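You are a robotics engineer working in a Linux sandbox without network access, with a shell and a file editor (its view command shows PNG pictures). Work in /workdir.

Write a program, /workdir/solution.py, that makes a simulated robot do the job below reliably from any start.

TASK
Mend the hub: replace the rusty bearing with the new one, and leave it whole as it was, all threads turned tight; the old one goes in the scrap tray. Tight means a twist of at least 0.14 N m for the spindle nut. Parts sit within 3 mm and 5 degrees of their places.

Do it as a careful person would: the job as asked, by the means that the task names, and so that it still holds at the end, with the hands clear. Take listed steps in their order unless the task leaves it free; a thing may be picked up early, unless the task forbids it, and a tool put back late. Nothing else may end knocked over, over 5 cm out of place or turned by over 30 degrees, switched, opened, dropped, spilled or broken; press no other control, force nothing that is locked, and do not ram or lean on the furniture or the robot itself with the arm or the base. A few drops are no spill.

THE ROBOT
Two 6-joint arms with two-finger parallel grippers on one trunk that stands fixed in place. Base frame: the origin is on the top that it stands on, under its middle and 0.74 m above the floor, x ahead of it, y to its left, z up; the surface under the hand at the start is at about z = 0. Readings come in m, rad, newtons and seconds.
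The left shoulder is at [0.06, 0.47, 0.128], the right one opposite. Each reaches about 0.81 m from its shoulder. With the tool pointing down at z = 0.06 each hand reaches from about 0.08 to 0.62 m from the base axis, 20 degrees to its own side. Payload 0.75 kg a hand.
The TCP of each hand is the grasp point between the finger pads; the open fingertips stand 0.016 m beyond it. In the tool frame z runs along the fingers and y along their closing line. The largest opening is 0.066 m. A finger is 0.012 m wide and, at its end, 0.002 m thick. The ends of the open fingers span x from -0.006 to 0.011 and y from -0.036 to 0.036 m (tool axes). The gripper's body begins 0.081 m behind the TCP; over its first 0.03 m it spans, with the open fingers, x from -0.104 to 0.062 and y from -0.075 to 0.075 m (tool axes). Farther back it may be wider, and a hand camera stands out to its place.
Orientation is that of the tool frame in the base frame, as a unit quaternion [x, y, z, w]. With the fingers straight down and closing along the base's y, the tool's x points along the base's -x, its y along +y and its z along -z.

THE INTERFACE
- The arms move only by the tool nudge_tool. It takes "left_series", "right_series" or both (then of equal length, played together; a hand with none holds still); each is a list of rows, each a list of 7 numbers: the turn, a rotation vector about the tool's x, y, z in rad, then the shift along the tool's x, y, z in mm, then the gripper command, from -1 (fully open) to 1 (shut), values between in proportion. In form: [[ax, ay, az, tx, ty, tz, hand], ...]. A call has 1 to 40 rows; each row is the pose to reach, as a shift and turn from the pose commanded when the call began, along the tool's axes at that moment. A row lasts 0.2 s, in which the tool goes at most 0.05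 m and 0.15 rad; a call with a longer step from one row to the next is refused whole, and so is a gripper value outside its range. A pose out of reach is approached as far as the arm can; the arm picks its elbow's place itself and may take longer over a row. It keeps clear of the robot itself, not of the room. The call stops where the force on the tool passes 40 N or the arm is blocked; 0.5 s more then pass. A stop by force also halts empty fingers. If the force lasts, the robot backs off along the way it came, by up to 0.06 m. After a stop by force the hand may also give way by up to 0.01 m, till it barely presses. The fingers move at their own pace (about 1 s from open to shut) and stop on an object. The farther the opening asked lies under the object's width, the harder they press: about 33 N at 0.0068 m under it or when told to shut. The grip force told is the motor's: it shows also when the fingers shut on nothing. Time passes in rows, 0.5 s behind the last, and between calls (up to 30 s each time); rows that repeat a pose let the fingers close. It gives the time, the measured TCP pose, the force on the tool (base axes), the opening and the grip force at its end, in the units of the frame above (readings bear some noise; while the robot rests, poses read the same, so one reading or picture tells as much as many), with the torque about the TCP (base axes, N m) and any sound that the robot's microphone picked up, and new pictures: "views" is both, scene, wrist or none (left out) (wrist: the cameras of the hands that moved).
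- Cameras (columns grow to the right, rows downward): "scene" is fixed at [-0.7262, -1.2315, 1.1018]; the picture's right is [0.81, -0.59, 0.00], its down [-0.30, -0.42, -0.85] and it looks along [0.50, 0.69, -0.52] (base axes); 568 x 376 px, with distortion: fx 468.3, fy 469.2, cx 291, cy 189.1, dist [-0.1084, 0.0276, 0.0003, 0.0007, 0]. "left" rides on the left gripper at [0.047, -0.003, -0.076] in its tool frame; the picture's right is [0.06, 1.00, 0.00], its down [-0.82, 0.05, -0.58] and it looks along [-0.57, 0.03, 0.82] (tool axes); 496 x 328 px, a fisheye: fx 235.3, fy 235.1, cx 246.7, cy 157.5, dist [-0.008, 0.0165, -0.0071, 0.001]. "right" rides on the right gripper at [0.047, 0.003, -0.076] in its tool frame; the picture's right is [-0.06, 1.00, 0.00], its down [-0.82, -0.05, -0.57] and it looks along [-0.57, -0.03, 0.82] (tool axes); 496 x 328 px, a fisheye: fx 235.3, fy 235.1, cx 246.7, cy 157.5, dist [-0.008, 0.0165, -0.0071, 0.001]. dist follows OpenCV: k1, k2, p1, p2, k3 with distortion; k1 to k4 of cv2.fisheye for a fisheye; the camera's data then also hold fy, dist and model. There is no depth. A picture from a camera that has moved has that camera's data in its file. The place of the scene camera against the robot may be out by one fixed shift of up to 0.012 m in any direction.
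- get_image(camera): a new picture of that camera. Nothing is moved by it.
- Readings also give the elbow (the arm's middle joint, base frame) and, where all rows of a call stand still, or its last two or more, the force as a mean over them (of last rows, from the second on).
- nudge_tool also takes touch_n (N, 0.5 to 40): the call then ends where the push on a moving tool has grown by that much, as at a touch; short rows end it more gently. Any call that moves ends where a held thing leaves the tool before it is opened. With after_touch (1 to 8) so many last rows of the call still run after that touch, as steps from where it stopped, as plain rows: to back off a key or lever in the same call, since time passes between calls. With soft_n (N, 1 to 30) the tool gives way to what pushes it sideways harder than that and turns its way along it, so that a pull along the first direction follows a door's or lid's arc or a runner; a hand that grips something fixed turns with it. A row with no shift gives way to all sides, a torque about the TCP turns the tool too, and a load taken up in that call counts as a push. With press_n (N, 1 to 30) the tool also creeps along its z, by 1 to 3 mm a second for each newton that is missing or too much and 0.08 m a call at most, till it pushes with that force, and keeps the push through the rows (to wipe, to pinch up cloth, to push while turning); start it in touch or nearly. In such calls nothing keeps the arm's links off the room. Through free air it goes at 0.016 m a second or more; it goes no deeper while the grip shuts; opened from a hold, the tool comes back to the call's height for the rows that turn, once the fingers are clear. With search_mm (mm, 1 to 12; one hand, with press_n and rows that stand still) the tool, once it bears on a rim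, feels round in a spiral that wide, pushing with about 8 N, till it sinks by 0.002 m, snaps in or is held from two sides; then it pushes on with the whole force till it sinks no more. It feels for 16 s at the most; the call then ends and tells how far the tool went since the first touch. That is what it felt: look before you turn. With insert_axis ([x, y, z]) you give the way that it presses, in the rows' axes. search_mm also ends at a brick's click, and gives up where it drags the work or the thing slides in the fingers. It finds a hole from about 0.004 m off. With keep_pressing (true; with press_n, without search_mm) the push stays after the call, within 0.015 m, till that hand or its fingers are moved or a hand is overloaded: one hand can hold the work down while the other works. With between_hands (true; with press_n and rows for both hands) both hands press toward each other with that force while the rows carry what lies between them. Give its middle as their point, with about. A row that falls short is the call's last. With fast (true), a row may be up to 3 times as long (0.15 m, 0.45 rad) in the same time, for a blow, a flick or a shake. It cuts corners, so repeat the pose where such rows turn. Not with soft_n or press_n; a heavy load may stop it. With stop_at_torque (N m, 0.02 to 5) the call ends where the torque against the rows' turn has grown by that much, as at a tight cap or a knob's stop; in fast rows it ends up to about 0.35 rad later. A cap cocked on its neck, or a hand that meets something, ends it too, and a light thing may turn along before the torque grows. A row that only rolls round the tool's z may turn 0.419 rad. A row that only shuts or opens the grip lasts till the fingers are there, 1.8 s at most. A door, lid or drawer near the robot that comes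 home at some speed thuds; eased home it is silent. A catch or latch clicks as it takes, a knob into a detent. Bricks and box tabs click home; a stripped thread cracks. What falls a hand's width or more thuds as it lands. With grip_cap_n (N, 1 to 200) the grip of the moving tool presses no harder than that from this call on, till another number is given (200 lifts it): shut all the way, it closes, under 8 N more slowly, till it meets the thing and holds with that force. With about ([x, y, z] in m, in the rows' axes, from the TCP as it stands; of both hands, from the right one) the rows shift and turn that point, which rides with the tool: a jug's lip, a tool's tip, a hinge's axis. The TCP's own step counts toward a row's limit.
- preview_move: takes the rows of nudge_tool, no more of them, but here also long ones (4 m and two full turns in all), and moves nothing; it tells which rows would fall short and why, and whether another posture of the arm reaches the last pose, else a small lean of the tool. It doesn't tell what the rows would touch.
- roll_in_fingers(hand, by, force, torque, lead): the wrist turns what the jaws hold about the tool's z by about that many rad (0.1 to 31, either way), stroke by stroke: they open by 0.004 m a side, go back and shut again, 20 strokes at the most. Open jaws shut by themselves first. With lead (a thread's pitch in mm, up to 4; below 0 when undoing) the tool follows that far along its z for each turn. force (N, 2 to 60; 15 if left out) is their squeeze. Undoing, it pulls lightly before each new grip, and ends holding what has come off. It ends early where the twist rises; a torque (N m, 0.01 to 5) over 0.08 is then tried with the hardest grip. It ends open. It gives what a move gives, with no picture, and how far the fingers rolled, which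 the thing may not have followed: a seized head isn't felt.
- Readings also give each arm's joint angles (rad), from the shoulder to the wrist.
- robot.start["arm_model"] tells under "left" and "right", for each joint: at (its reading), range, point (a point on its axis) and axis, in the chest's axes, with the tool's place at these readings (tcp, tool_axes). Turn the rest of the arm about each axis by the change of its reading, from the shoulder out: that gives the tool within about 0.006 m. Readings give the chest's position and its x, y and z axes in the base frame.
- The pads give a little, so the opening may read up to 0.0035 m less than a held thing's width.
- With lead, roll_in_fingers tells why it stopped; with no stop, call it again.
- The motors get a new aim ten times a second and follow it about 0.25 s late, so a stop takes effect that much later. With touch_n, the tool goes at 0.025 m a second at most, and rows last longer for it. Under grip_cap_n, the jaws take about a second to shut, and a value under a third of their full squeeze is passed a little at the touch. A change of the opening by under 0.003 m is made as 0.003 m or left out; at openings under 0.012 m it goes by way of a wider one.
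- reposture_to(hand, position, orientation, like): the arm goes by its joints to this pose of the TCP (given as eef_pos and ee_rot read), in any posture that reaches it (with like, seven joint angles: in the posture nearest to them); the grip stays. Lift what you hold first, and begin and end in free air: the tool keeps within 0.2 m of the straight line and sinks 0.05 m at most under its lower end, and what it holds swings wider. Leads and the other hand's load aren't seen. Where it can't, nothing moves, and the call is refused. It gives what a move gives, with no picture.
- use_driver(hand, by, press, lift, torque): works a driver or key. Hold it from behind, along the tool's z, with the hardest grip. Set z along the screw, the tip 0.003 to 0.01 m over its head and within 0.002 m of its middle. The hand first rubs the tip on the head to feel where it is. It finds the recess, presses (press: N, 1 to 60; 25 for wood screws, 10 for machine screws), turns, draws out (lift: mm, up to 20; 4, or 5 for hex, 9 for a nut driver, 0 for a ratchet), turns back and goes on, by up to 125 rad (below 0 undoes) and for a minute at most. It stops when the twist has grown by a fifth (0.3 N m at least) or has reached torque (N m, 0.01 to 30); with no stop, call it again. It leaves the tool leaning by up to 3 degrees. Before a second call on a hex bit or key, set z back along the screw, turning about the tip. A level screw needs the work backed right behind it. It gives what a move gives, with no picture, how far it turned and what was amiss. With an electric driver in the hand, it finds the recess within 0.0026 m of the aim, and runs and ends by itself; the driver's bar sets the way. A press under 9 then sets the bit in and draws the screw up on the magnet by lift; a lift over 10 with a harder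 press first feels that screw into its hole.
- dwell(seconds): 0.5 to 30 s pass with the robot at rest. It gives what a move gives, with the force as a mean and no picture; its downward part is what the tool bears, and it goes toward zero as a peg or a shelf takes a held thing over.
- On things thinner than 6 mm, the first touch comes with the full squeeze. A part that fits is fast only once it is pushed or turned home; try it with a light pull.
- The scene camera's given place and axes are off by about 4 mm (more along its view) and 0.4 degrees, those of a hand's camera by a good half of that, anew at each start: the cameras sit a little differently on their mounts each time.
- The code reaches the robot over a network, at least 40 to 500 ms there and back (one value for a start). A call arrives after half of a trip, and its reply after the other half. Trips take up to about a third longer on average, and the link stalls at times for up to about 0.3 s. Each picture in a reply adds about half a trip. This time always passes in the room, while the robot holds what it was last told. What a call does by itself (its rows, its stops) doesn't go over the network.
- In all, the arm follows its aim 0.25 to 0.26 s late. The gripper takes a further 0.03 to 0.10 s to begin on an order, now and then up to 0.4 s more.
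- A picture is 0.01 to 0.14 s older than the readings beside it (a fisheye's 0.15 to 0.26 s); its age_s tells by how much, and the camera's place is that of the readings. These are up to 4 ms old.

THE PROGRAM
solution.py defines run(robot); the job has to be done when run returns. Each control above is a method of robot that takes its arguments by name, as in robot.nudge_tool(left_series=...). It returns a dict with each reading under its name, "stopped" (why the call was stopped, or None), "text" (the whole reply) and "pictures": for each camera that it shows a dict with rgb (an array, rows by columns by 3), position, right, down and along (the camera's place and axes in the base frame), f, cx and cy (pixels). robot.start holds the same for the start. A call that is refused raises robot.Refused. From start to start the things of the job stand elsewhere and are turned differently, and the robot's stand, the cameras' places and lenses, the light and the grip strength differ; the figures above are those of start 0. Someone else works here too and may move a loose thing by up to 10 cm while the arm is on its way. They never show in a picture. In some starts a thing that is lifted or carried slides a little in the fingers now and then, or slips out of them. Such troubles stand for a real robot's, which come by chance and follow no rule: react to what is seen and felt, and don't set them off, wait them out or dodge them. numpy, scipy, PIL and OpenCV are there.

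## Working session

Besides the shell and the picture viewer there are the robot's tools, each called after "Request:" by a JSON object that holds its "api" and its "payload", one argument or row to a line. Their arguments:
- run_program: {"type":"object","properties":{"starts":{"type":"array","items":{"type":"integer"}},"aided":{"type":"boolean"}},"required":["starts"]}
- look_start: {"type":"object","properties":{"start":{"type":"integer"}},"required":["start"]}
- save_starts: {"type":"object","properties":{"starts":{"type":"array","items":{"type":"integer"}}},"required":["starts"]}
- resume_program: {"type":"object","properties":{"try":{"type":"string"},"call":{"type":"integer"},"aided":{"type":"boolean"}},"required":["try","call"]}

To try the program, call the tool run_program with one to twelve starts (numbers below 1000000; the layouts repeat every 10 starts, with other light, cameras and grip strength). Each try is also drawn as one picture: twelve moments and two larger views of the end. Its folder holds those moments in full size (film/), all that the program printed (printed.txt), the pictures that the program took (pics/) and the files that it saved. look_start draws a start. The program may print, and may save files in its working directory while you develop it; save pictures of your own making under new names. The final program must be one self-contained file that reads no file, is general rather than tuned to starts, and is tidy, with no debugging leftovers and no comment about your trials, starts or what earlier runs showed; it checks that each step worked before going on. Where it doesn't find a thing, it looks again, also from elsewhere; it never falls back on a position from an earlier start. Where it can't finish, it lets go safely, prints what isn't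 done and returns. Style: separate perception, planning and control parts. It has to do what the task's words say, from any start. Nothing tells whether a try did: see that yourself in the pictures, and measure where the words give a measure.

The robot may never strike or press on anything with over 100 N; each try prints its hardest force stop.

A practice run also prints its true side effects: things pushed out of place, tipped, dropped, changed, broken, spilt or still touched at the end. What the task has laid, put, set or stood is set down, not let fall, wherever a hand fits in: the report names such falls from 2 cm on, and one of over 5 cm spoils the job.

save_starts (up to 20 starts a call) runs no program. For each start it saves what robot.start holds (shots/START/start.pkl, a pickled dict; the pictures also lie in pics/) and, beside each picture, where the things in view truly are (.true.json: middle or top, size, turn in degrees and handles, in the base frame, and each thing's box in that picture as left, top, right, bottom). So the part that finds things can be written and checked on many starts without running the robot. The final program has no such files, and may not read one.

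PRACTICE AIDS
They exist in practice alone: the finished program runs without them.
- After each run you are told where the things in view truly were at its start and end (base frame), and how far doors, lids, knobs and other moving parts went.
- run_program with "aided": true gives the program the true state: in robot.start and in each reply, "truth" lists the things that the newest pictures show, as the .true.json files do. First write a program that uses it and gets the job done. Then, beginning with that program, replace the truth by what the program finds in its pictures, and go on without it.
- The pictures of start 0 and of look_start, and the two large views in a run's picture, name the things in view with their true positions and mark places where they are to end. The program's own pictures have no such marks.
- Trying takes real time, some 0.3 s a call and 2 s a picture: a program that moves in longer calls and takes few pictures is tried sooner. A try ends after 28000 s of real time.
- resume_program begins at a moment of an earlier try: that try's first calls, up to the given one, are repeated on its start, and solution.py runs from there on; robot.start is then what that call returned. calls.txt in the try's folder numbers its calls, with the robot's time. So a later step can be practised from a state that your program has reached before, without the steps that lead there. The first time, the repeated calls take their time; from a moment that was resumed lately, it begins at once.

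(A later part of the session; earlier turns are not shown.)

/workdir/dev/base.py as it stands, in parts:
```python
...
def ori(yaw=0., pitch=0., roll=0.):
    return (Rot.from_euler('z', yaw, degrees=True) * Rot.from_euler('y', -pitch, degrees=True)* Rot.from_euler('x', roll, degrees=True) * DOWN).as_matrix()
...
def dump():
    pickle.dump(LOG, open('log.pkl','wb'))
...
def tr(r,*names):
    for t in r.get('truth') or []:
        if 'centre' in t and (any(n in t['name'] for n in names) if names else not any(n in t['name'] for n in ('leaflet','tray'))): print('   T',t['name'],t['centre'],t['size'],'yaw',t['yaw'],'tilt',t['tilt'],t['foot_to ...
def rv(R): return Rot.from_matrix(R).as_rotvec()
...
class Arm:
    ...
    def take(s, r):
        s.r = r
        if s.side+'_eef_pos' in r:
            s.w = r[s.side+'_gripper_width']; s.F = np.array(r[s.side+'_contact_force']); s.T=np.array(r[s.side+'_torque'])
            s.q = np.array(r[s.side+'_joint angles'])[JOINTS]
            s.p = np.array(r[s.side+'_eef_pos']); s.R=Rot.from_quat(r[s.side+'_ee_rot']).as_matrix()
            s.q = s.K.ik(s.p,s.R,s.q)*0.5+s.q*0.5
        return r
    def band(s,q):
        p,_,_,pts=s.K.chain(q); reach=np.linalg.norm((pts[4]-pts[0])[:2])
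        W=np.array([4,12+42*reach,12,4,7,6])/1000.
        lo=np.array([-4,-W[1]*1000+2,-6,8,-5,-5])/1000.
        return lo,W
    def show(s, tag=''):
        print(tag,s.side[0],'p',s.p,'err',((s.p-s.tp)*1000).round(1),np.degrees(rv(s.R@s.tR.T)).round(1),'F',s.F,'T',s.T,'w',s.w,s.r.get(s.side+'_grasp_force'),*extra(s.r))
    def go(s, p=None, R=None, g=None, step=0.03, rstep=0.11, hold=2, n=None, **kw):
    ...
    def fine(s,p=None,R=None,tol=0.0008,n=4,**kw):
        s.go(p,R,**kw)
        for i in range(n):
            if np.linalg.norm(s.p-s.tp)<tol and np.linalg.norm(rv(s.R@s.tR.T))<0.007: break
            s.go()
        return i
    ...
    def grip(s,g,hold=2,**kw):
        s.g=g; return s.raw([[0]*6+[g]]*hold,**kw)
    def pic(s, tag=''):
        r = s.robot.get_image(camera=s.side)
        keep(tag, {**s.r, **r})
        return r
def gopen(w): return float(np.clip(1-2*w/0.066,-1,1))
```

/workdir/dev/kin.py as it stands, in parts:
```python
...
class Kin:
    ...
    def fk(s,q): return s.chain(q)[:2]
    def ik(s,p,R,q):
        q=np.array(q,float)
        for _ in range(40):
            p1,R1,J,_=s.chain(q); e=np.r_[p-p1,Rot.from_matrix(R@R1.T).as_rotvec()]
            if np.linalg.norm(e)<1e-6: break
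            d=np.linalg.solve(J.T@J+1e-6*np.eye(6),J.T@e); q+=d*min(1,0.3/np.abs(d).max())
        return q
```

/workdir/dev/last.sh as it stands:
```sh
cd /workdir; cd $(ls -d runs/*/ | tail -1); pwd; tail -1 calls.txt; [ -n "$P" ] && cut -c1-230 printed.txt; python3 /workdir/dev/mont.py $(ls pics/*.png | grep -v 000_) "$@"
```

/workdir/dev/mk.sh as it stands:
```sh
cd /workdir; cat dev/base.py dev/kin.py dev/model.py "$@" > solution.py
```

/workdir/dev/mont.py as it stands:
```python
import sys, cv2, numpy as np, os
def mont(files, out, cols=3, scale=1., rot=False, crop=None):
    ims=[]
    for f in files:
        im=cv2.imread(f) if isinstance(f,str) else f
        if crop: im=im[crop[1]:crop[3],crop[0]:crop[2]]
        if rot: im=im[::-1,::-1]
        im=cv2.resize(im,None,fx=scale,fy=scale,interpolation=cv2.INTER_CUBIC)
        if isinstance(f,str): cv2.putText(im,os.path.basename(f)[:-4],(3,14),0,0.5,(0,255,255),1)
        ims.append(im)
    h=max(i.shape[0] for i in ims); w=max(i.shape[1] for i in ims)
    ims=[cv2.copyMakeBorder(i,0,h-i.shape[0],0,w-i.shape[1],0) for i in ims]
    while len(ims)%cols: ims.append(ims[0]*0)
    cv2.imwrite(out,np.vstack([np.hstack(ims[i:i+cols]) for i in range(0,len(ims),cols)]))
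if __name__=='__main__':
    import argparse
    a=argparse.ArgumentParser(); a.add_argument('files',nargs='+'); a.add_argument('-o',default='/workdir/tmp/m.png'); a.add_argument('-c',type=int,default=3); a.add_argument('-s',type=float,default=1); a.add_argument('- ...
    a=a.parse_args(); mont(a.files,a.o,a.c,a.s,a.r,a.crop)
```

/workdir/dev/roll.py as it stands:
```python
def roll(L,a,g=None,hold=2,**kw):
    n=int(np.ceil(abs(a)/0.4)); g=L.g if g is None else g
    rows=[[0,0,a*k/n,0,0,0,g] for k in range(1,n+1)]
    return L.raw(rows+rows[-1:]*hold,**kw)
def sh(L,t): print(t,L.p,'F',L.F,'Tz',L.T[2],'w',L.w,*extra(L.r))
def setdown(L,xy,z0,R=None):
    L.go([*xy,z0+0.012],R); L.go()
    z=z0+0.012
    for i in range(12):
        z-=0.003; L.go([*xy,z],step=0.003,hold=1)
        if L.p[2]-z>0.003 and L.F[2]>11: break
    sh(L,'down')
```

View /workdir/tmp/m.png

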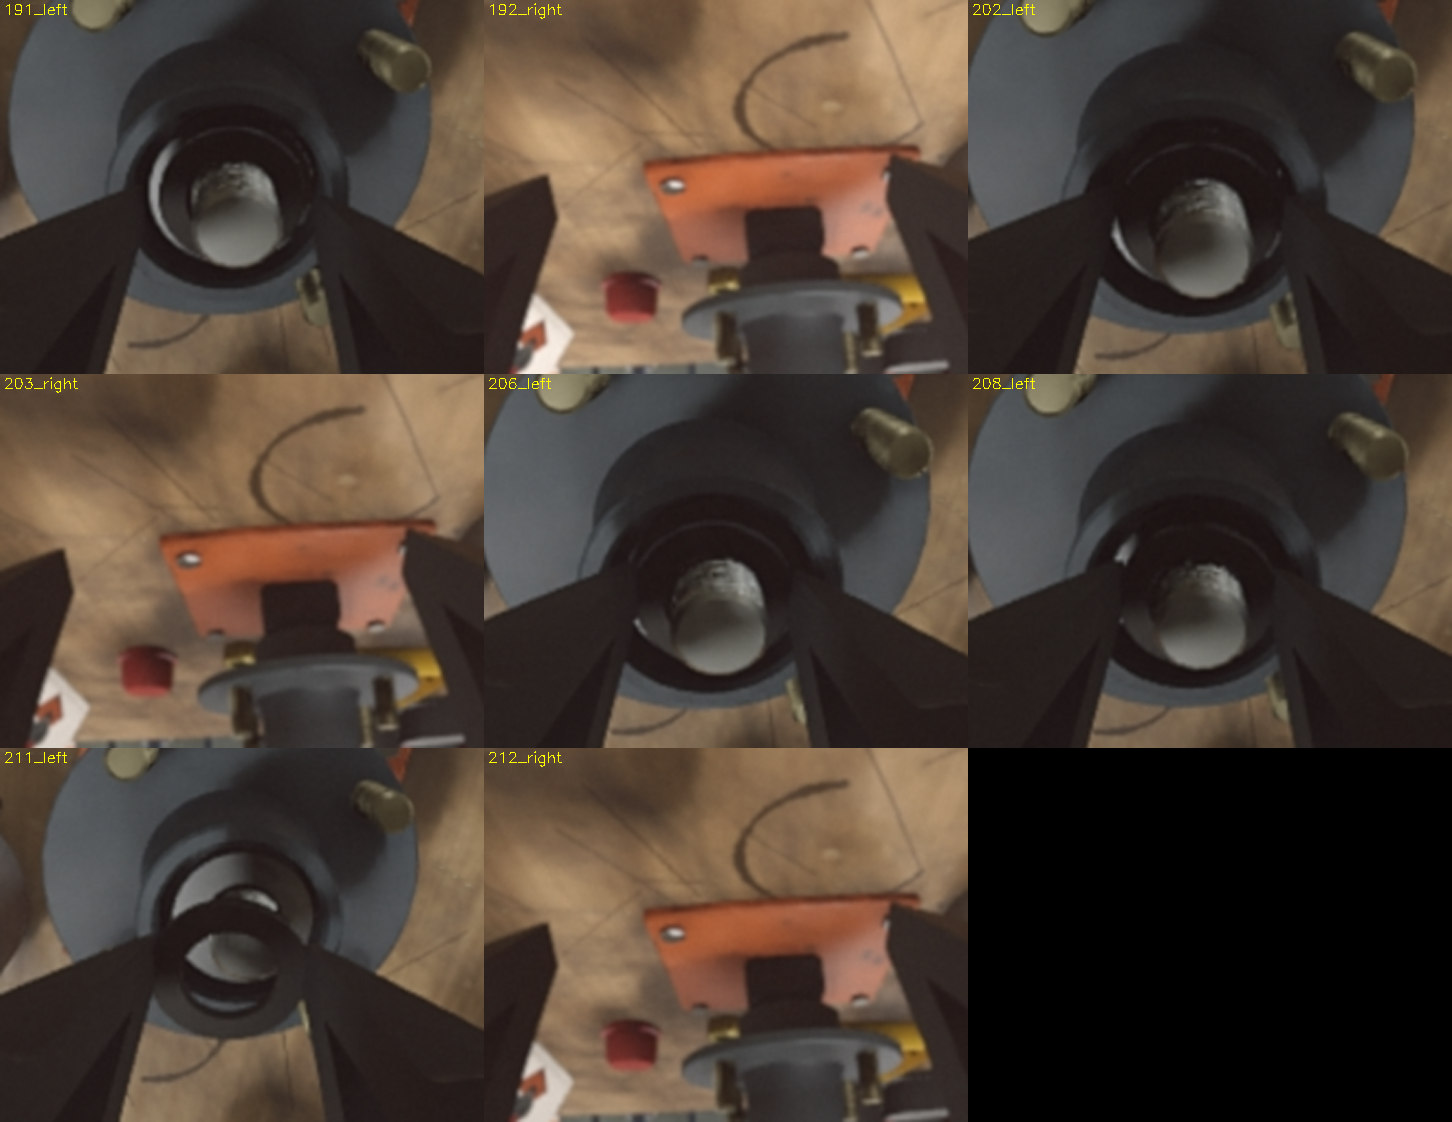

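```bash
cd /workdir; cat > dev/e12.py <<'EOF'
def run(robot):
    L = Arm(robot,'left'); R = Arm(robot,'right'); L.g=1.
    c=[0.136,0.0515]
    L.go([0.2,0.22,0.16],ori(-80)); setdown(L,[0.22,0.23],0.018); L.grip(gopen(0.045)); L.go([0.22,0.23,0.05]); tr(L.pic(),'washer')
    L.go([0.22,0.23,0.16]); L.go([*c,0.16]); L.pic()
    L.fine([*c,0.135],ori(-80),g=gopen(0.040)); L.show(); L.pic()
    z=0.131
    for i in range(10):
        z-=0.002; L.go([*c,z],step=0.002,hold=2); sh(L,'z%.3f'%z)
        if L.p[2]-z>0.003 and L.F[2]>11: break
    L.pic()
    L.grip(1.); sh(L,'grip'); L.pic()
    L.go([*c,0.135],step=0.002); sh(L,'up'); tr(L.pic(),'washer','outer','four')
    L.go([*c,0.17],step=0.003); sh(L,'up'); tr(L.pic(),'washer','outer','four')
    dump()
EOF
sh dev/mk.sh dev/roll.py dev/e12.py
```

```text
(no output)
```

Request:
{"api": "resume_program", "payload": {
  "try": "runs/018_start0",
  "call": 172,
  "aided": true
}}

```text
start 0: the program ran to its end; ended at 315 s after 27 calls; force stops 1, the hardest at 43 N; side effects: hub spindle is still touched; picture: runs/019_start0/film.png
truly, at the start (base frame, m): new bearing middle [0.151, -0.19, 0.008], turned 143.0 degrees; four-stud hub middle [0.14, 0.05, 0.076], turned -90.0 degrees; red grease cap middle [0.14, 0.05, 0.125], turned -90.0 degrees; scrap tray top [0.054, 0.26, 0.004], turned -103.0 degrees; hub leaflet middle [0.447, 0.123, 0.133], turned -99.0 degrees; scrap tray middle [0.054, 0.26, 0.014], turned -103.0 degrees
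truly, at the end (base frame, m): new bearing middle [0.151, -0.19, 0.008], turned 143.0 degrees; four-stud hub middle [0.139, 0.05, 0.076], turned -90.0 degrees; small outer bearing middle [0.14, 0.05, 0.098], turned -90.0 degrees; spindle washer middle [0.226, 0.227, 0.002], turned -85.0 degrees; spindle nut middle [0.183, 0.165, 0.008], turned -163.0 degrees; red grease cap middle [0.263, 0.167, 0.018], turned -97.0 degrees; scrap tray top [0.054, 0.26, 0.004], turned -103.0 degrees; scrap tray middle [0.054, 0.26, 0.014], turned -103.0 degrees; hub leaflet middle [0.447, 0.123, 0.133], turned -99.0 degrees
down [0.2224 0.2279 0.017 ] F [ 2.6 -0.1 30.5] Tz -0.16 w 0.0304
   T spindle washer [0.226, 0.227, 0.002] [0.033, 0.031, 0.003] yaw -85.0 tilt 0 [0.0, 0.003]
 l p [0.1357 0.0513 0.1349] err [-0.3 -0.2 -0.1] [-0.1  0.1 -0. ] F [ 0.9 -1.1  5.5] T [ 0.16  0.07 -0.03] w 0.0404 0.0
z0.129 [0.1349 0.0517 0.1301] F [ 0.2 -1.4  9. ] Tz -0.01 w 0.0402
z0.127 [0.1349 0.0514 0.1301] F [-0.3 -5.8 16.7] Tz -0.07 w 0.0404
grip [0.1374 0.0516 0.1288] F [ 0.6 -1.7 12. ] Tz -0.01 w 0.018
up [0.1374 0.0515 0.1289] F [  1.6   7.1 -24. ] Tz -0.13 w 0.018
   T four-stud hub [0.139, 0.05, 0.076] [0.126, 0.126, 0.072] yaw -90.0 tilt 0 [0.04, 0.112]
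   T small outer bearing [0.14, 0.05, 0.098] [0.038, 0.038, 0.016] yaw -90.0 tilt 0 [0.09, 0.106]
   T spindle washer [0.226, 0.227, 0.002] [0.033, 0.031, 0.003] yaw -85.0 tilt 0 [0.0, 0.003]
STOPPED stopped in row 6 (left hand): the force on the tool passed its limit at 43 N (the readings are from after the stop); the commanded pose is now the measured one
up [0.1374 0.0512 0.129 ] F [ 0.6 -4.3  6.8] Tz 0.01 w 0.0178 stops so far: 1, the hardest at 43 N stopped in row 6 (left hand): the force on the tool passed its limit at 43 N (the readings are from after the stop); the commanded pose is now the measured one
   T four-stud hub [0.139, 0.05, 0.076] [0.126, 0.126, 0.072] yaw -90.0 tilt 0 [0.04, 0.112]
   T small outer bearing [0.14, 0.05, 0.098] [0.038, 0.038, 0.016] yaw -90.0 tilt 0 [0.09, 0.106]
   T spindle washer [0.226, 0.227, 0.002] [0.033, 0.031, 0.003] yaw -85.0 tilt 0 [0.0, 0.003]
```

```bash
cd /workdir
cat > tmp/k2.py <<'EOF'
import sys,pickle,json; sys.path.insert(0,'dev')
exec(open('dev/base.py').read()); exec(open('dev/kin.py').read())
for s in range(10):
    t=json.load(open(f'shots/{s}/pics/000_scene.true.json'))['things']
    print(s,[(x['name'][:9],x['centre'][:2],x['yaw']) for x in t if 'centre' in x and 'cap' not in x['name']])
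S=pickle.load(open('shots/0/start.pkl','rb'))
K={s:Kin(S['arm_model'][s],S['chest position']) for s in ('left','right')}
print(K['left'].lim)
for side,us in (('left',(45,90,135)),('right',(-135,-90,-45))):
  for u in us:
    for c,z in (((.14,.05),.088),((.14,.05),.19),((.14,-.09),.19),((.14,-.09),.048),((.14,.19),.048)):
        p=np.array([c[0]+.05*np.cos(np.radians(u)),c[1]+.05*np.sin(np.radians(u)),z]); R=ori(u,-28)
        k=K[side]; az=np.arctan2(p[1]-k.pt[0][1],p[0]-k.pt[0][0])
        q=k.ik(p,ori(np.degrees(az)),[az,0.3,1.2,0,1.5,0]); d=(np.radians(u)-az+np.pi)%(2*np.pi)-np.pi
        for f in np.linspace(0,1,20): q=k.ik(p,ori(np.degrees(az+f*d),-28*f),q)
        print(side,u,c,z,np.degrees(q).round(0),'err',round(np.linalg.norm(k.fk(q)[0]-p),4))
EOF
python3 tmp/k2.py; tail -2 runs/019_start0/calls.txt
```

```text
0 [('new beari', [0.151, -0.19], 143.0), ('four-stud', [0.14, 0.05], -90.0), ('hub leafl', [0.447, 0.123], -99.0), ('scrap tra', [0.054, 0.26], -103.0)]
1 [('new beari', [0.027, -0.176], -72.0), ('four-stud', [0.14, -0.05], -90.0), ('hub leafl', [0.416, 0.058], -98.0), ('scrap tra', [0.164, 0.168], -91.0)]
2 [('new beari', [0.181, 0.196], 2.0), ('four-stud', [0.16, 0.05], 90.0)]
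3 [('new beari', [0.212, 0.185], 31.0), ('four-stud', [0.16, 0.05], 90.0), ('scrap tra', [0.024, -0.187], 101.0)]
4 [('new beari', [0.132, -0.12], 32.0), ('four-stud', [0.14, 0.05], -90.0), ('hub leafl', [0.388, 0.146], -81.0), ('scrap tra', [0.085, 0.246], -79.0)]
5 [('new beari', [0.183, -0.159], 12.0), ('four-stud', [0.14, 0.05], -90.0), ('hub leafl', [0.417, 0.171], -105.0), ('scrap tra', [0.086, 0.222], -100.0)]
6 [('new beari', [0.143, -0.106], 159.0), ('four-stud', [0.14, 0.05], -90.0), ('scrap tra', [0.069, 0.278], -91.0), ('hub leafl', [0.432, 0.073], -101.0)]
7 [('new beari', [0.247, -0.062], 151.0), ('four-stud', [0.14, 0.05], -90.0), ('scrap tra', [0.178, 0.32], -70.0), ('hub leafl', [0.427, 0.148], -85.0)]
8 [('new beari', [0.133, -0.157], -139.0), ('four-stud', [0.14, 0.05], -90.0), ('scrap tra', [0.139, 0.296], -63.0), ('hub leafl', [0.398, 0.047], -101.0)]
9 [('new beari', [0.158, -0.238], -88.0), ('four-stud', [0.14, 0.05], -90.0), ('hub leafl', [0.393, 0.109], -90.0), ('scrap tra', [0.193, 0.287], -74.0)]
[[-3.0543  3.0543]
 [-1.8151  1.2217]
 [ 0.0349  3.1067]
 [-3.0543  3.0543]
 [-1.8326  2.1991]
 [-3.0543  3.0543]]
left 45 (0.14, 0.05) 0.088 [ 60.   9. 111.  33.  57.  88.] err 0.0
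left 45 (0.14, 0.05) 0.19 [60.  2. 99. 28. 73. 98.] err 0.0
left 45 (0.14, -0.09) 0.19 [ 68.  78. -39.  32. 125. 136.] err 0.0
left 45 (0.14, -0.09) 0.048 [68. 34. 79. 30. 59. 99.] err 0.0
left 45 (0.14, 0.19) 0.048 [ 44.  -4. 138.  36.  53.  65.] err 0.0
left 90 (0.14, 0.05) 0.088 [ 74.  -4. 128.  15.  30. 152.] err 0.0
left 90 (0.14, 0.05) 0.19 [ 74. -12. 115.  10.  50. 159.] err 0.0
left 90 (0.14, -0.09) 0.19 [ 79.  13.  84.   6.  55. 167.] err 0.0
left 90 (0.14, -0.09) 0.048 [ 79.  22. 100.  10.  31. 162.] err 0.0
left 90 (0.14, 0.19) 0.048 [ 59. -23. 156.  32.  26. 123.] err 0.0
left 135 (0.14, 0.05) 0.088 [  94.    1.  121.  -32.   43. -110.] err 0.0
left 135 (0.14, 0.05) 0.19 [  94.   -6.  109.  -24.   60. -122.] err 0.0
left 135 (0.14, -0.09) 0.19 [  93.   20.   74.  -22.   68. -127.] err 0.0
left 135 (0.14, -0.09) 0.048 [  93.   28.   90.  -29.   46. -115.] err 0.0
left 135 (0.14, 0.19) 0.048 [ 97. -18. 152. -40.  35. -97.] err 0.0
right -135 (0.14, 0.05) 0.088 [  93.   18.   98.  -28.   48. -116.] err 0.0
right -135 (0.14, 0.05) 0.19 [  93.   12.   86.  -23.   64. -125.] err 0.0
right -135 (0.14, -0.09) 0.19 [  94.  -14.  117.  -24.   60. -122.] err 0.0
right -135 (0.14, -0.09) 0.048 [  94.   -0.  133.  -39.   35. -100.] err 0.0
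right -135 (0.14, 0.19) 0.048 [  92.   89.  -30.  -21.  100. -140.] err 0.0
right -90 (0.14, 0.05) 0.088 [ 78.  12. 107.  10.  34. 161.] err 0.0
right -90 (0.14, 0.05) 0.19 [ 78.   6.  95.   7.  52. 165.] err 0.0
right -90 (0.14, -0.09) 0.19 [ 71. -19. 122.  11.  51. 156.] err 0.0
right -90 (0.14, -0.09) 0.048 [ 71.  -5. 139.  25.  21. 140.] err 0.0
right -90 (0.14, 0.19) 0.048 [ 81.  97. -46.   4. 102. 173.] err 0.0
right -45 (0.14, 0.05) 0.088 [67. 24. 88. 30. 61. 98.] err 0.0
right -45 (0.14, 0.05) 0.19 [ 67.  20.  75.  27.  76. 107.] err 0.0
right -45 (0.14, -0.09) 0.19 [ 57.  -4. 106.  29.  73.  94.] err 0.0
right -45 (0.14, -0.09) 0.048 [ 57.   8. 122.  37.  50.  78.] err 0.0
right -45 (0.14, 0.19) 0.048 [ 72.  80. -10.  25.  96. 123.] err 0.0
198 314.8 s nudge_tool
199 315.1 s get_image
```

```bash
cd /workdir; cat > dev/two.py <<'EOF'
def plan(s,p,R,n,hold):
    p = s.tp if p is None else np.array(p, float); R = s.tR if R is None else R
    s.tp,s.tR=p,R
    p0,R0=s.K.fk(s.q); d=p-p0; w=rv(R@R0.T)
    lo,W=s.band(s.q); cq=s.q+lo+s.s*W; cp,cR=s.K.fk(cq)
    q=s.q.copy(); qa=q.copy(); st=s.s.copy(); rows=[]
    for k in range(1,n+1):
        q=s.K.ik(p0+d*k/n,Rot.from_rotvec(w*k/n).as_matrix()@R0,q)
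        mv=np.abs(q-qa)>0.0012
        st[mv]=(q>qa)[mv]; qa[mv]=q[mv]
        lo,W=s.band(q); pk,Rk=s.K.fk(qa+lo+st*W)
        rows.append([*map(float,rv(cR.T@Rk)),*map(float,cR.T@(pk-cp)*1000),float(s.g)])
    s.s=st
    return rows+[rows[-1]]*hold
def go2(L,R,pl=None,pr=None,Rl=None,Rr=None,step=0.01,hold=2,**kw):
    d=max(np.linalg.norm((a.tp if p is None else np.array(p))-a.p) for a,p in ((L,pl),(R,pr)))
    n=min(int(np.ceil(d/step)) or 1,40-hold)
    r=L.robot.nudge_tool(left_series=plan(L,pl,Rl,n,hold),right_series=plan(R,pr,Rr,n,hold),**kw)
    L.take(r); R.take(r)
    if r['stopped']: print('STOPPED',r['stopped'])
    return r
def sh2(L,R,t): print(t,'L',((L.p-L.tp)*1000).round(1),L.F,'R',((R.p-R.tp)*1000).round(1),R.F,'w',L.w,R.w)
EOF
cat > dev/e13.py <<'EOF'
def run(robot):
    L = Arm(robot,'left'); R = Arm(robot,'right')
    L.grip(gopen(0.03)); L.go([0.136,0.0515,0.2]); L.go([0.2,0.16,0.14],ori(0)); R.pic(); robot.get_image(camera='scene')
    L.go([0.175,0.14,0.18],ori(80,-28))
    R.go([0.2,-0.2,0.18],ori(20)); R.go([0.15,-0.15,0.18],ori(-80,-28)); R.g=gopen(0.03)
    L.fine([0.172,0.095,0.125],ori(80,-28)); L.show(); L.pic()
    R.fine([0.107,-0.005,0.125],ori(-80,-28)); R.show(); tr(R.pic(),'four'); L.pic(); robot.get_image(camera='scene')
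    dump()
EOF
sh dev/mk.sh dev/roll.py dev/two.py dev/e13.py
```

```text
(no output)
```

Request:
{"api": "resume_program", "payload": {
  "try": "runs/019_start0",
  "call": 199,
  "aided": true
}}

```text
start 0: the program ran to its end; ended at 350 s after 20 calls; force stops 1, the hardest at 43 N; side effects: none; picture: runs/020_start0/film.png
truly, at the start (base frame, m): new bearing middle [0.151, -0.19, 0.008], turned 143.0 degrees; four-stud hub middle [0.14, 0.05, 0.076], turned -90.0 degrees; red grease cap middle [0.14, 0.05, 0.125], turned -90.0 degrees; scrap tray top [0.054, 0.26, 0.004], turned -103.0 degrees; hub leaflet middle [0.447, 0.123, 0.133], turned -99.0 degrees; scrap tray middle [0.054, 0.26, 0.014], turned -103.0 degrees
truly, at the end (base frame, m): new bearing middle [0.151, -0.19, 0.008], turned 143.0 degrees; four-stud hub middle [0.139, 0.05, 0.076], turned -90.0 degrees; small outer bearing middle [0.14, 0.05, 0.098], turned -90.0 degrees; spindle washer middle [0.226, 0.227, 0.002], turned -85.0 degrees; spindle nut middle [0.183, 0.165, 0.008], turned -163.0 degrees; red grease cap middle [0.263, 0.167, 0.018], turned -97.0 degrees; scrap tray top [0.054, 0.26, 0.004], turned -103.0 degrees; scrap tray middle [0.054, 0.26, 0.014], turned -103.0 degrees; hub leaflet middle [0.447, 0.123, 0.133], turned -99.0 degrees
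 l p [0.1715 0.0947 0.1251] err [-0.5 -0.3  0.1] [-0.3 -0.1  0. ] F [ 0.4 -0.6  4.3] T [-0.19 -0.23  0.12] w 0.0298 0.0 stops so far: 1, the hardest at 43 N
 r p [ 0.1065 -0.0049  0.1252] err [-0.5  0.1  0.2] [-0.1 -0.2  0.4] F [ 1.   3.2 -5.5] T [-0.29  0.03  0.07] w 0.03 0.1 stops so far: 1, the hardest at 43 N
   T four-stud hub [0.139, 0.05, 0.076] [0.126, 0.126, 0.072] yaw -90.0 tilt 0 [0.04, 0.112]
```

```bash
cd /workdir; sh dev/last.sh -c 2 -s 1.3
```

```text
/workdir/runs/020_start0
219 349.9 s get_image
```

View /workdir/tmp/m.png

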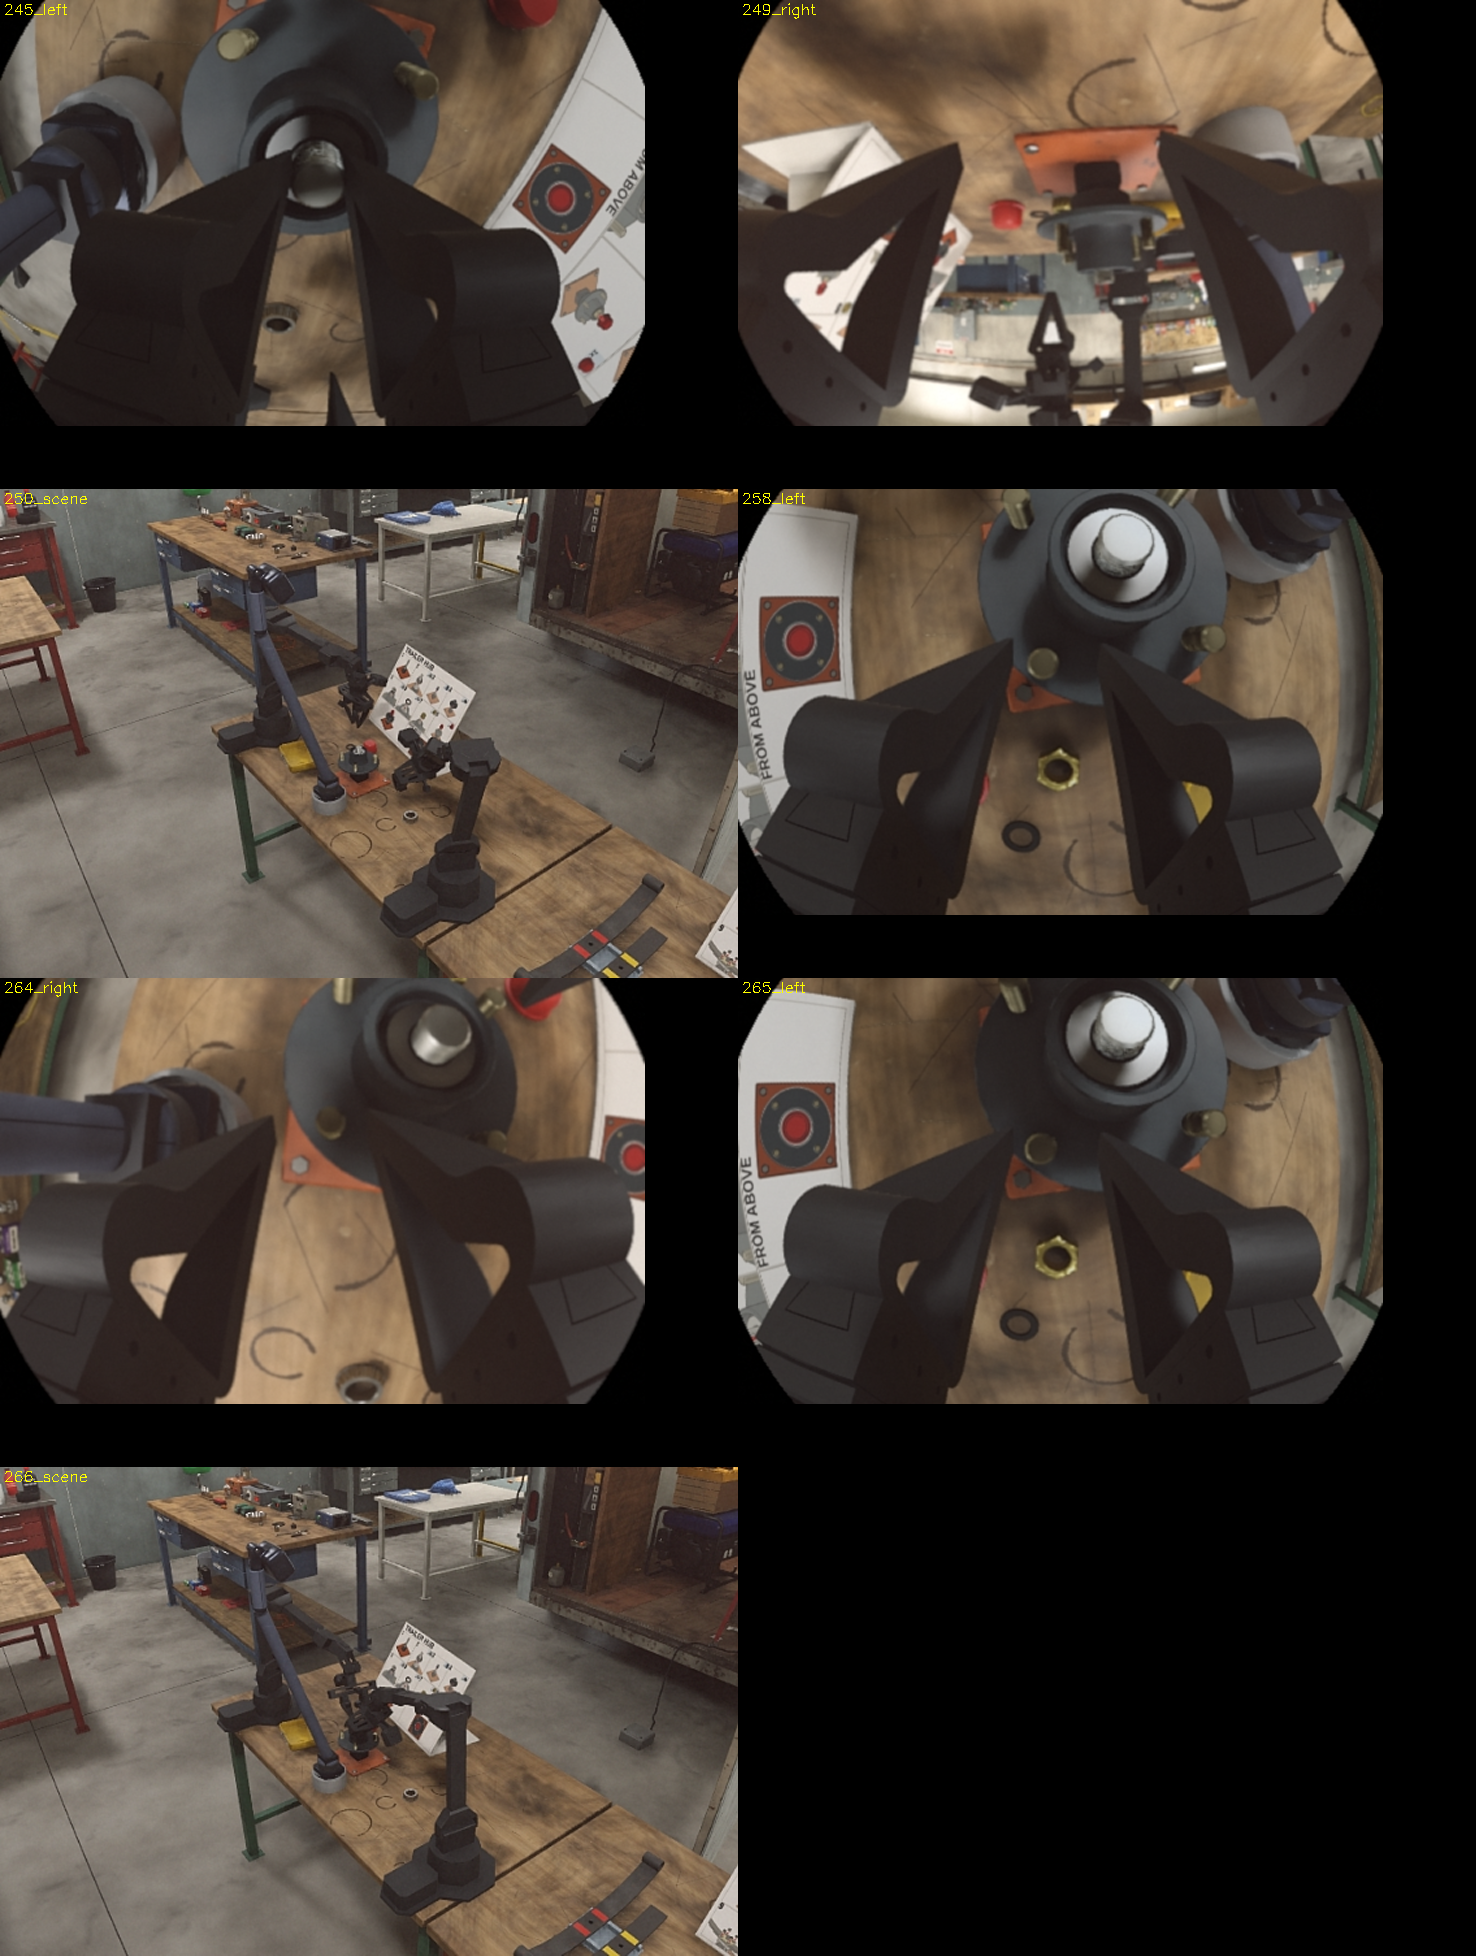

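```bash
cd /workdir; cat > dev/e14.py <<'EOF'
def run(robot):
    L = Arm(robot,'left'); R = Arm(robot,'right'); L.g=R.g=gopen(0.024)
    pl=np.array([0.176,0.091,0.092]); pr=np.array([0.107,0.007,0.092]); Z=np.array([0,0,1.])
    go2(L,R,pl+.02*Z,pr+.02*Z,ori(80,-28),ori(-80,-28)); sh2(L,R,'a')
    go2(L,R,pl,pr,step=0.005); sh2(L,R,'a'); go2(L,R); sh2(L,R,'a'); L.pic(); R.pic()
    L.g=R.g=1.
    r=robot.nudge_tool(left_series=[[0]*6+[1]]*2,right_series=[[0]*6+[1]]*2); L.take(r); R.take(r); sh2(L,R,'grip'); tr(L.pic(),'four'); R.pic()
    pl=L.p.copy(); pr=R.p.copy()
    for h in (0.005,0.01,0.02,0.04,0.07,0.1):
        go2(L,R,pl+h*Z,pr+h*Z,step=0.004); sh2(L,R,'h%.3f'%h); go2(L,R); sh2(L,R,'   '); tr(L.pic(),'four','outer')
    R.pic()
    dump()
EOF
sh dev/mk.sh dev/roll.py dev/two.py dev/e14.py
```

```text
(no output)
```

Request:
{"api": "resume_program", "payload": {
  "try": "runs/020_start0",
  "call": 219,
  "aided": true
}}

```text
start 0: the program ran to its end; ended at 383 s after 27 calls; force stops 0; side effects: hub body is still touched; picture: runs/021_start0/film.png
truly, at the start (base frame, m): new bearing middle [0.151, -0.19, 0.008], turned 143.0 degrees; four-stud hub middle [0.14, 0.05, 0.076], turned -90.0 degrees; red grease cap middle [0.14, 0.05, 0.125], turned -90.0 degrees; scrap tray top [0.054, 0.26, 0.004], turned -103.0 degrees; hub leaflet middle [0.447, 0.123, 0.133], turned -99.0 degrees; scrap tray middle [0.054, 0.26, 0.014], turned -103.0 degrees
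truly, at the end (base frame, m): new bearing middle [0.151, -0.19, 0.008], turned 143.0 degrees; bearing spacer middle [0.14, 0.05, 0.075], turned -90.0 degrees; four-stud hub middle [0.138, 0.049, 0.177], turned -90.0 degrees; small outer bearing middle [0.139, 0.049, 0.199], turned -90.0 degrees; spindle washer middle [0.226, 0.227, 0.002], turned -85.0 degrees; spindle nut middle [0.183, 0.165, 0.008], turned -163.0 degrees; red grease cap middle [0.263, 0.167, 0.018], turned -97.0 degrees; rusty bearing middle [0.139, 0.05, 0.053], turned -90.0 degrees; scrap tray top [0.054, 0.26, 0.004], turned -103.0 degrees; scrap tray middle [0.054, 0.26, 0.014], turned -103.0 degrees; hub leaflet middle [0.447, 0.123, 0.133], turned -99.0 degrees
 0.7 -0.5  0.1] [ 3.  -1.2  7.7] R [-0.4  0.1 -0.6] [ 0.3 -1.7  5.1] w 0.011 0.0112
   T four-stud hub [0.138, 0.05, 0.076] [0.126, 0.126, 0.072] yaw -90.0 tilt 0 [0.04, 0.112]
h0.005 L [-1.8  1.8 -4.4] [ -1.   -3.2 -12.6] R [ 2.  -1.5 -4.5] [  2.1   0.1 -12. ] w 0.011 0.0112
    L [-1.1  1.7 -3.6] [ -0.2  -0.6 -13.5] R [ 1.4 -0.7 -3.9] [ 3.3  4.2 -8.8] w 0.011 0.0112
   T four-stud hub [0.139, 0.051, 0.077] [0.126, 0.126, 0.072] yaw -88.0 tilt 1 [0.04, 0.115]
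   T small outer bearing [0.14, 0.05, 0.099] [0.038, 0.038, 0.016] yaw -88.0 tilt 0 [0.091, 0.107]
h0.010 L [-1.2  1.2 -6.6] [  1.2  -4.3 -17.9] R [ 1.6 -0.8 -7.3] [  4.4   5.1 -14.5] w 0.011 0.0112
    L [-0.7  0.4 -0.7] [  0.4  -6.  -16.2] R [ 1.  -0.6 -0.9] [  5.4   4.4 -14. ] w 0.011 0.0112
   T four-stud hub [0.139, 0.05, 0.085] [0.126, 0.126, 0.072] yaw -89.0 tilt 2 [0.047, 0.124]
   T small outer bearing [0.14, 0.05, 0.107] [0.038, 0.038, 0.016] yaw -88.0 tilt 1 [0.099, 0.116]
h0.020 L [-0.9  0.1  0.8] [ -1.1  -2.2 -17. ] R [ 0.7 -0.3  0.5] [  3.7   3.5 -14.8] w 0.011 0.0112
    L [-0.3 -0.9  1.5] [-3.2  3.9 -8. ] R [0.1 0.5 1.8] [ 1.7 -5.5 -7.8] w 0.011 0.011
   T four-stud hub [0.138, 0.05, 0.098] [0.126, 0.126, 0.072] yaw -90.0 tilt 3 [0.058, 0.137]
   T small outer bearing [0.139, 0.05, 0.12] [0.038, 0.038, 0.016] yaw -90.0 tilt 2 [0.111, 0.129]
h0.040 L [-1.5 -1.1 -1.2] [ -2.1  -6.7 -17. ] R [-0.7  0.7 -1.2] [  5.2   5.7 -14. ] w 0.011 0.011
    L [-1.1 -1.   2.6] [  2.6 -15.6  -8.5] R [0.3 0.4 3.1] [  4.8  11.1 -10.5] w 0.011 0.011
   T four-stud hub [0.138, 0.049, 0.119] [0.126, 0.126, 0.072] yaw -90.0 tilt 3 [0.079, 0.159]
   T small outer bearing [0.139, 0.05, 0.141] [0.038, 0.038, 0.016] yaw -90.0 tilt 3 [0.131, 0.15]
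h0.070 L [-1.5  0.5 -0.6] [ -3.3  -9.3 -15.8] R [ 3.1  0.8 -1.4] [  6.2   9.9 -13.6] w 0.011 0.011
    L [-1.7 -0.2  1.9] [ -9.4  -0.2 -12. ] R [ 2.6 -0.4  0.5] [  8.1  12.6 -13. ] w 0.011 0.011
   T four-stud hub [0.139, 0.049, 0.147] [0.126, 0.126, 0.072] yaw -89.0 tilt 2 [0.107, 0.187]
   T small outer bearing [0.139, 0.05, 0.169] [0.038, 0.038, 0.016] yaw -89.0 tilt 2 [0.16, 0.178]
h0.100 L [-2.9 -0.9 -1.8] [ -7.2  -9.5 -15.3] R [ 2.4 -0.2 -3.3] [  8.1   9.  -14.5] w 0.011 0.011
    L [-2.5 -1.1  1.4] [ -8.7  -8.6 -14.6] R [ 2.5 -0.3 -0.6] [  9.9  11.7 -15.2] w 0.011 0.011
   T four-stud hub [0.138, 0.049, 0.176] [0.126, 0.126, 0.072] yaw -90.0 tilt 2 [0.138, 0.215]
   T small outer bearing [0.139, 0.049, 0.198] [0.038, 0.038, 0.016] yaw -90.0 tilt 2 [0.189, 0.207]
```

```bash
cd /workdir; sh dev/last.sh -c 4 -s 1.1 --crop 100 0 400 220
```

```text
/workdir/runs/021_start0
246 382.9 s get_image
```

View /workdir/tmp/m.png

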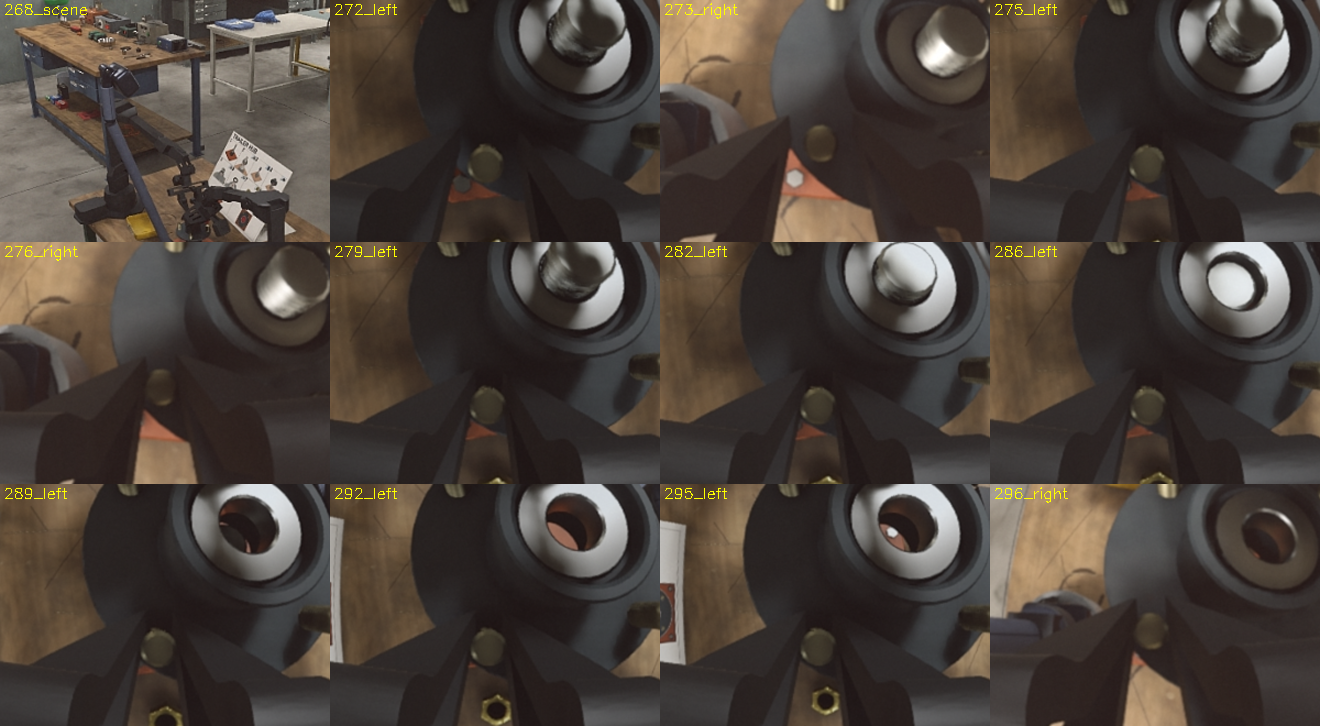

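```bash
cd /workdir
cat > dev/e15.py <<'EOF'
def tt(r):
    out=''
    for t in r.get('truth') or []:
        if t['name'] in('four-stud hub','small outer bearing'): out+=' | %s %s tilt %s'%(t['name'][:5],t['centre'],t['tilt'])
    return out
def run(robot):
    L = Arm(robot,'left'); R = Arm(robot,'right'); L.g=R.g=1.
    Z=np.array([0,0,1.]); pl=L.p-0.1*Z; pr=R.p-0.1*Z; pl[2]=pr[2]=0.092
    for d in ([0.001,0.001,0],[0.004,0.001,0],[0.001,0.005,0],[-0.005,0.001,0]):
        d=np.array(d); print('offset',d)
        go2(L,R,pl+d+.045*Z,pr+d+.045*Z,step=0.005); go2(L,R)
        for h in (0.04,0.033,0.026,0.018,0.008,0.0):
            go2(L,R,pl+d+h*Z,pr+d+h*Z,step=0.003); r=L.pic(); sh2(L,R,'h%.3f'%h); print('        ',tt(r))
            if L.p[2]-L.tp[2]>0.006 and R.p[2]-R.tp[2]>0.006: break
        go2(L,R,pl+d+.045*Z,pr+d+.045*Z,step=0.004)
    dump()
EOF
sh dev/mk.sh dev/roll.py dev/two.py dev/e15.py
```

```text
(no output)
```

Request:
{"api": "resume_program", "payload": {
  "try": "runs/021_start0",
  "call": 246,
  "aided": true
}}

```text
start 0: the program ran to its end; ended at 466 s after 58 calls; force stops 0; side effects: none; picture: runs/022_start0/film.png
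truly, at the start (base frame, m): new bearing middle [0.151, -0.19, 0.008], turned 143.0 degrees; four-stud hub middle [0.14, 0.05, 0.076], turned -90.0 degrees; red grease cap middle [0.14, 0.05, 0.125], turned -90.0 degrees; scrap tray top [0.054, 0.26, 0.004], turned -103.0 degrees; hub leaflet middle [0.447, 0.123, 0.133], turned -99.0 degrees; scrap tray middle [0.054, 0.26, 0.014], turned -103.0 degrees
truly, at the end (base frame, m): new bearing middle [0.151, -0.19, 0.008], turned 143.0 degrees; bearing spacer middle [0.14, 0.05, 0.075], turned -84.0 degrees; four-stud hub middle [0.141, 0.051, 0.076], turned -73.0 degrees; small outer bearing middle [0.139, 0.048, 0.124], turned -89.0 degrees; spindle washer middle [0.226, 0.227, 0.002], turned -85.0 degrees; spindle nut middle [0.183, 0.165, 0.008], turned -163.0 degrees; red grease cap middle [0.263, 0.167, 0.018], turned -97.0 degrees; scrap tray top [0.054, 0.26, 0.004], turned -103.0 degrees; scrap tray middle [0.054, 0.26, 0.014], turned -103.0 degrees; hub leaflet middle [0.447, 0.123, 0.133], turned -99.0 degrees
.6] [4.9 5.  0.3] R [-2.1 -0.6 -0.6] [-6.4 -0.3  0.3] w 0.011 0.0108
          | four- [0.142, 0.049, 0.083] tilt 1 | small [0.14, 0.05, 0.105] tilt 1
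h0.000 L [0.6 0.7 1.8] [5.2 8.2 5.2] R [-2.5 -0.5  1.1] [-8.1 -6.4  6. ] w 0.011 0.0108
          | four- [0.142, 0.049, 0.076] tilt 0 | small [0.14, 0.05, 0.098] tilt 0
offset [0.001 0.005 0.   ]
h0.040 L [-0.8 -0.6  3.8] [ 3.6  9.7 -5.1] R [-0.4  1.5  5. ] [-3.9 -2.1 -3.3] w 0.011 0.0092
          | four- [0.139, 0.052, 0.119] tilt 3 | small [0.138, 0.053, 0.14] tilt 3
h0.033 L [ 0.6 -2.   3.7] [ 5.2  4.2 -0.6] R [ 0.9 -0.1  4.4] [-5.3 -2.8 -1.9] w 0.011 0.0092
          | four- [0.141, 0.05, 0.111] tilt 2 | small [0.139, 0.051, 0.133] tilt 2
h0.026 L [-0.7 -0.5  0.8] [4.4 1.9 0.1] R [1.1 0.1 1.7] [-5.1 -1.7  0.9] w 0.011 0.009
          | four- [0.14, 0.051, 0.101] tilt 2 | small [0.14, 0.051, 0.123] tilt 2
h0.018 L [-0.9  0.  -0.7] [ 3.5  4.4 -2.9] R [ 0.7  0.5 -1.1] [-2.5 -1.5 -0.3] w 0.011 0.009
          | four- [0.14, 0.052, 0.091] tilt 1 | small [0.14, 0.051, 0.114] tilt 2
STOPPED stopped in row 1 (right hand): the held thing left the tool; the commanded pose is now the measured one
h0.008 L [-4.4 -0.8  7.9] [ 1.5 -3.4 -3.7] R [4.7 1.7 9.8] [1.  4.3 0.8] w 0.011 0.0
          | four- [0.139, 0.05, 0.084] tilt 5 | small [0.14, 0.05, 0.111] tilt 1
offset [-0.005  0.001  0.   ]
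h0.040 L [ 6.7 -0.1  4.5] [11.6  2.8 -7.7] R [ 0.  -0.9  1.5] [-0.6 -5.9  0.4] w 0.011 0.0
          | four- [0.141, 0.051, 0.101] tilt 11 | small [0.139, 0.049, 0.125] tilt 10
h0.033 L [ 6.9 -0.6  7.6] [17.2  3.5 -2.1] R [0.  0.7 1.5] [-0.3  0.2  4.3] w 0.011 0.0
          | four- [0.14, 0.05, 0.098] tilt 10 | small [0.139, 0.049, 0.125] tilt 9
h0.026 L [3.2 0.4 7.8] [13.9 13.2 -1.9] R [-0.3  0.7  0.7] [-1.   0.2  4.5] w 0.011 0.0
          | four- [0.139, 0.049, 0.092] tilt 9 | small [0.139, 0.049, 0.124] tilt 14
h0.018 L [ 0.9 -2.5  9.6] [15.1 15.7 10.9] R [ 0.6 -1.1  0.2] [-1.1  0.9  5.1] w 0.011 0.0
          | four- [0.138, 0.049, 0.086] tilt 8 | small [0.139, 0.048, 0.124] tilt 20
STOPPED stopped in row 5 (left hand): the held thing left the tool; the commanded pose is now the measured one
h0.008 L [-8.3 -3.4  6.9] [ 1.3 -0.6  0.3] R [2.3 0.3 4.6] [ 0.9 -1.8 -1.3] w 0.0 0.0
          | four- [0.139, 0.049, 0.076] tilt 0 | small [0.139, 0.048, 0.124] tilt 20
h0.000 L [-0.5 -3.4 12.3] [-1.1 -1.1 10.7] R [1.5 1.4 8.6] [0.  1.3 4.8] w 0.0 0.0
          | four- [0.141, 0.05, 0.077] tilt 3 | small [0.139, 0.048, 0.124] tilt 20
```

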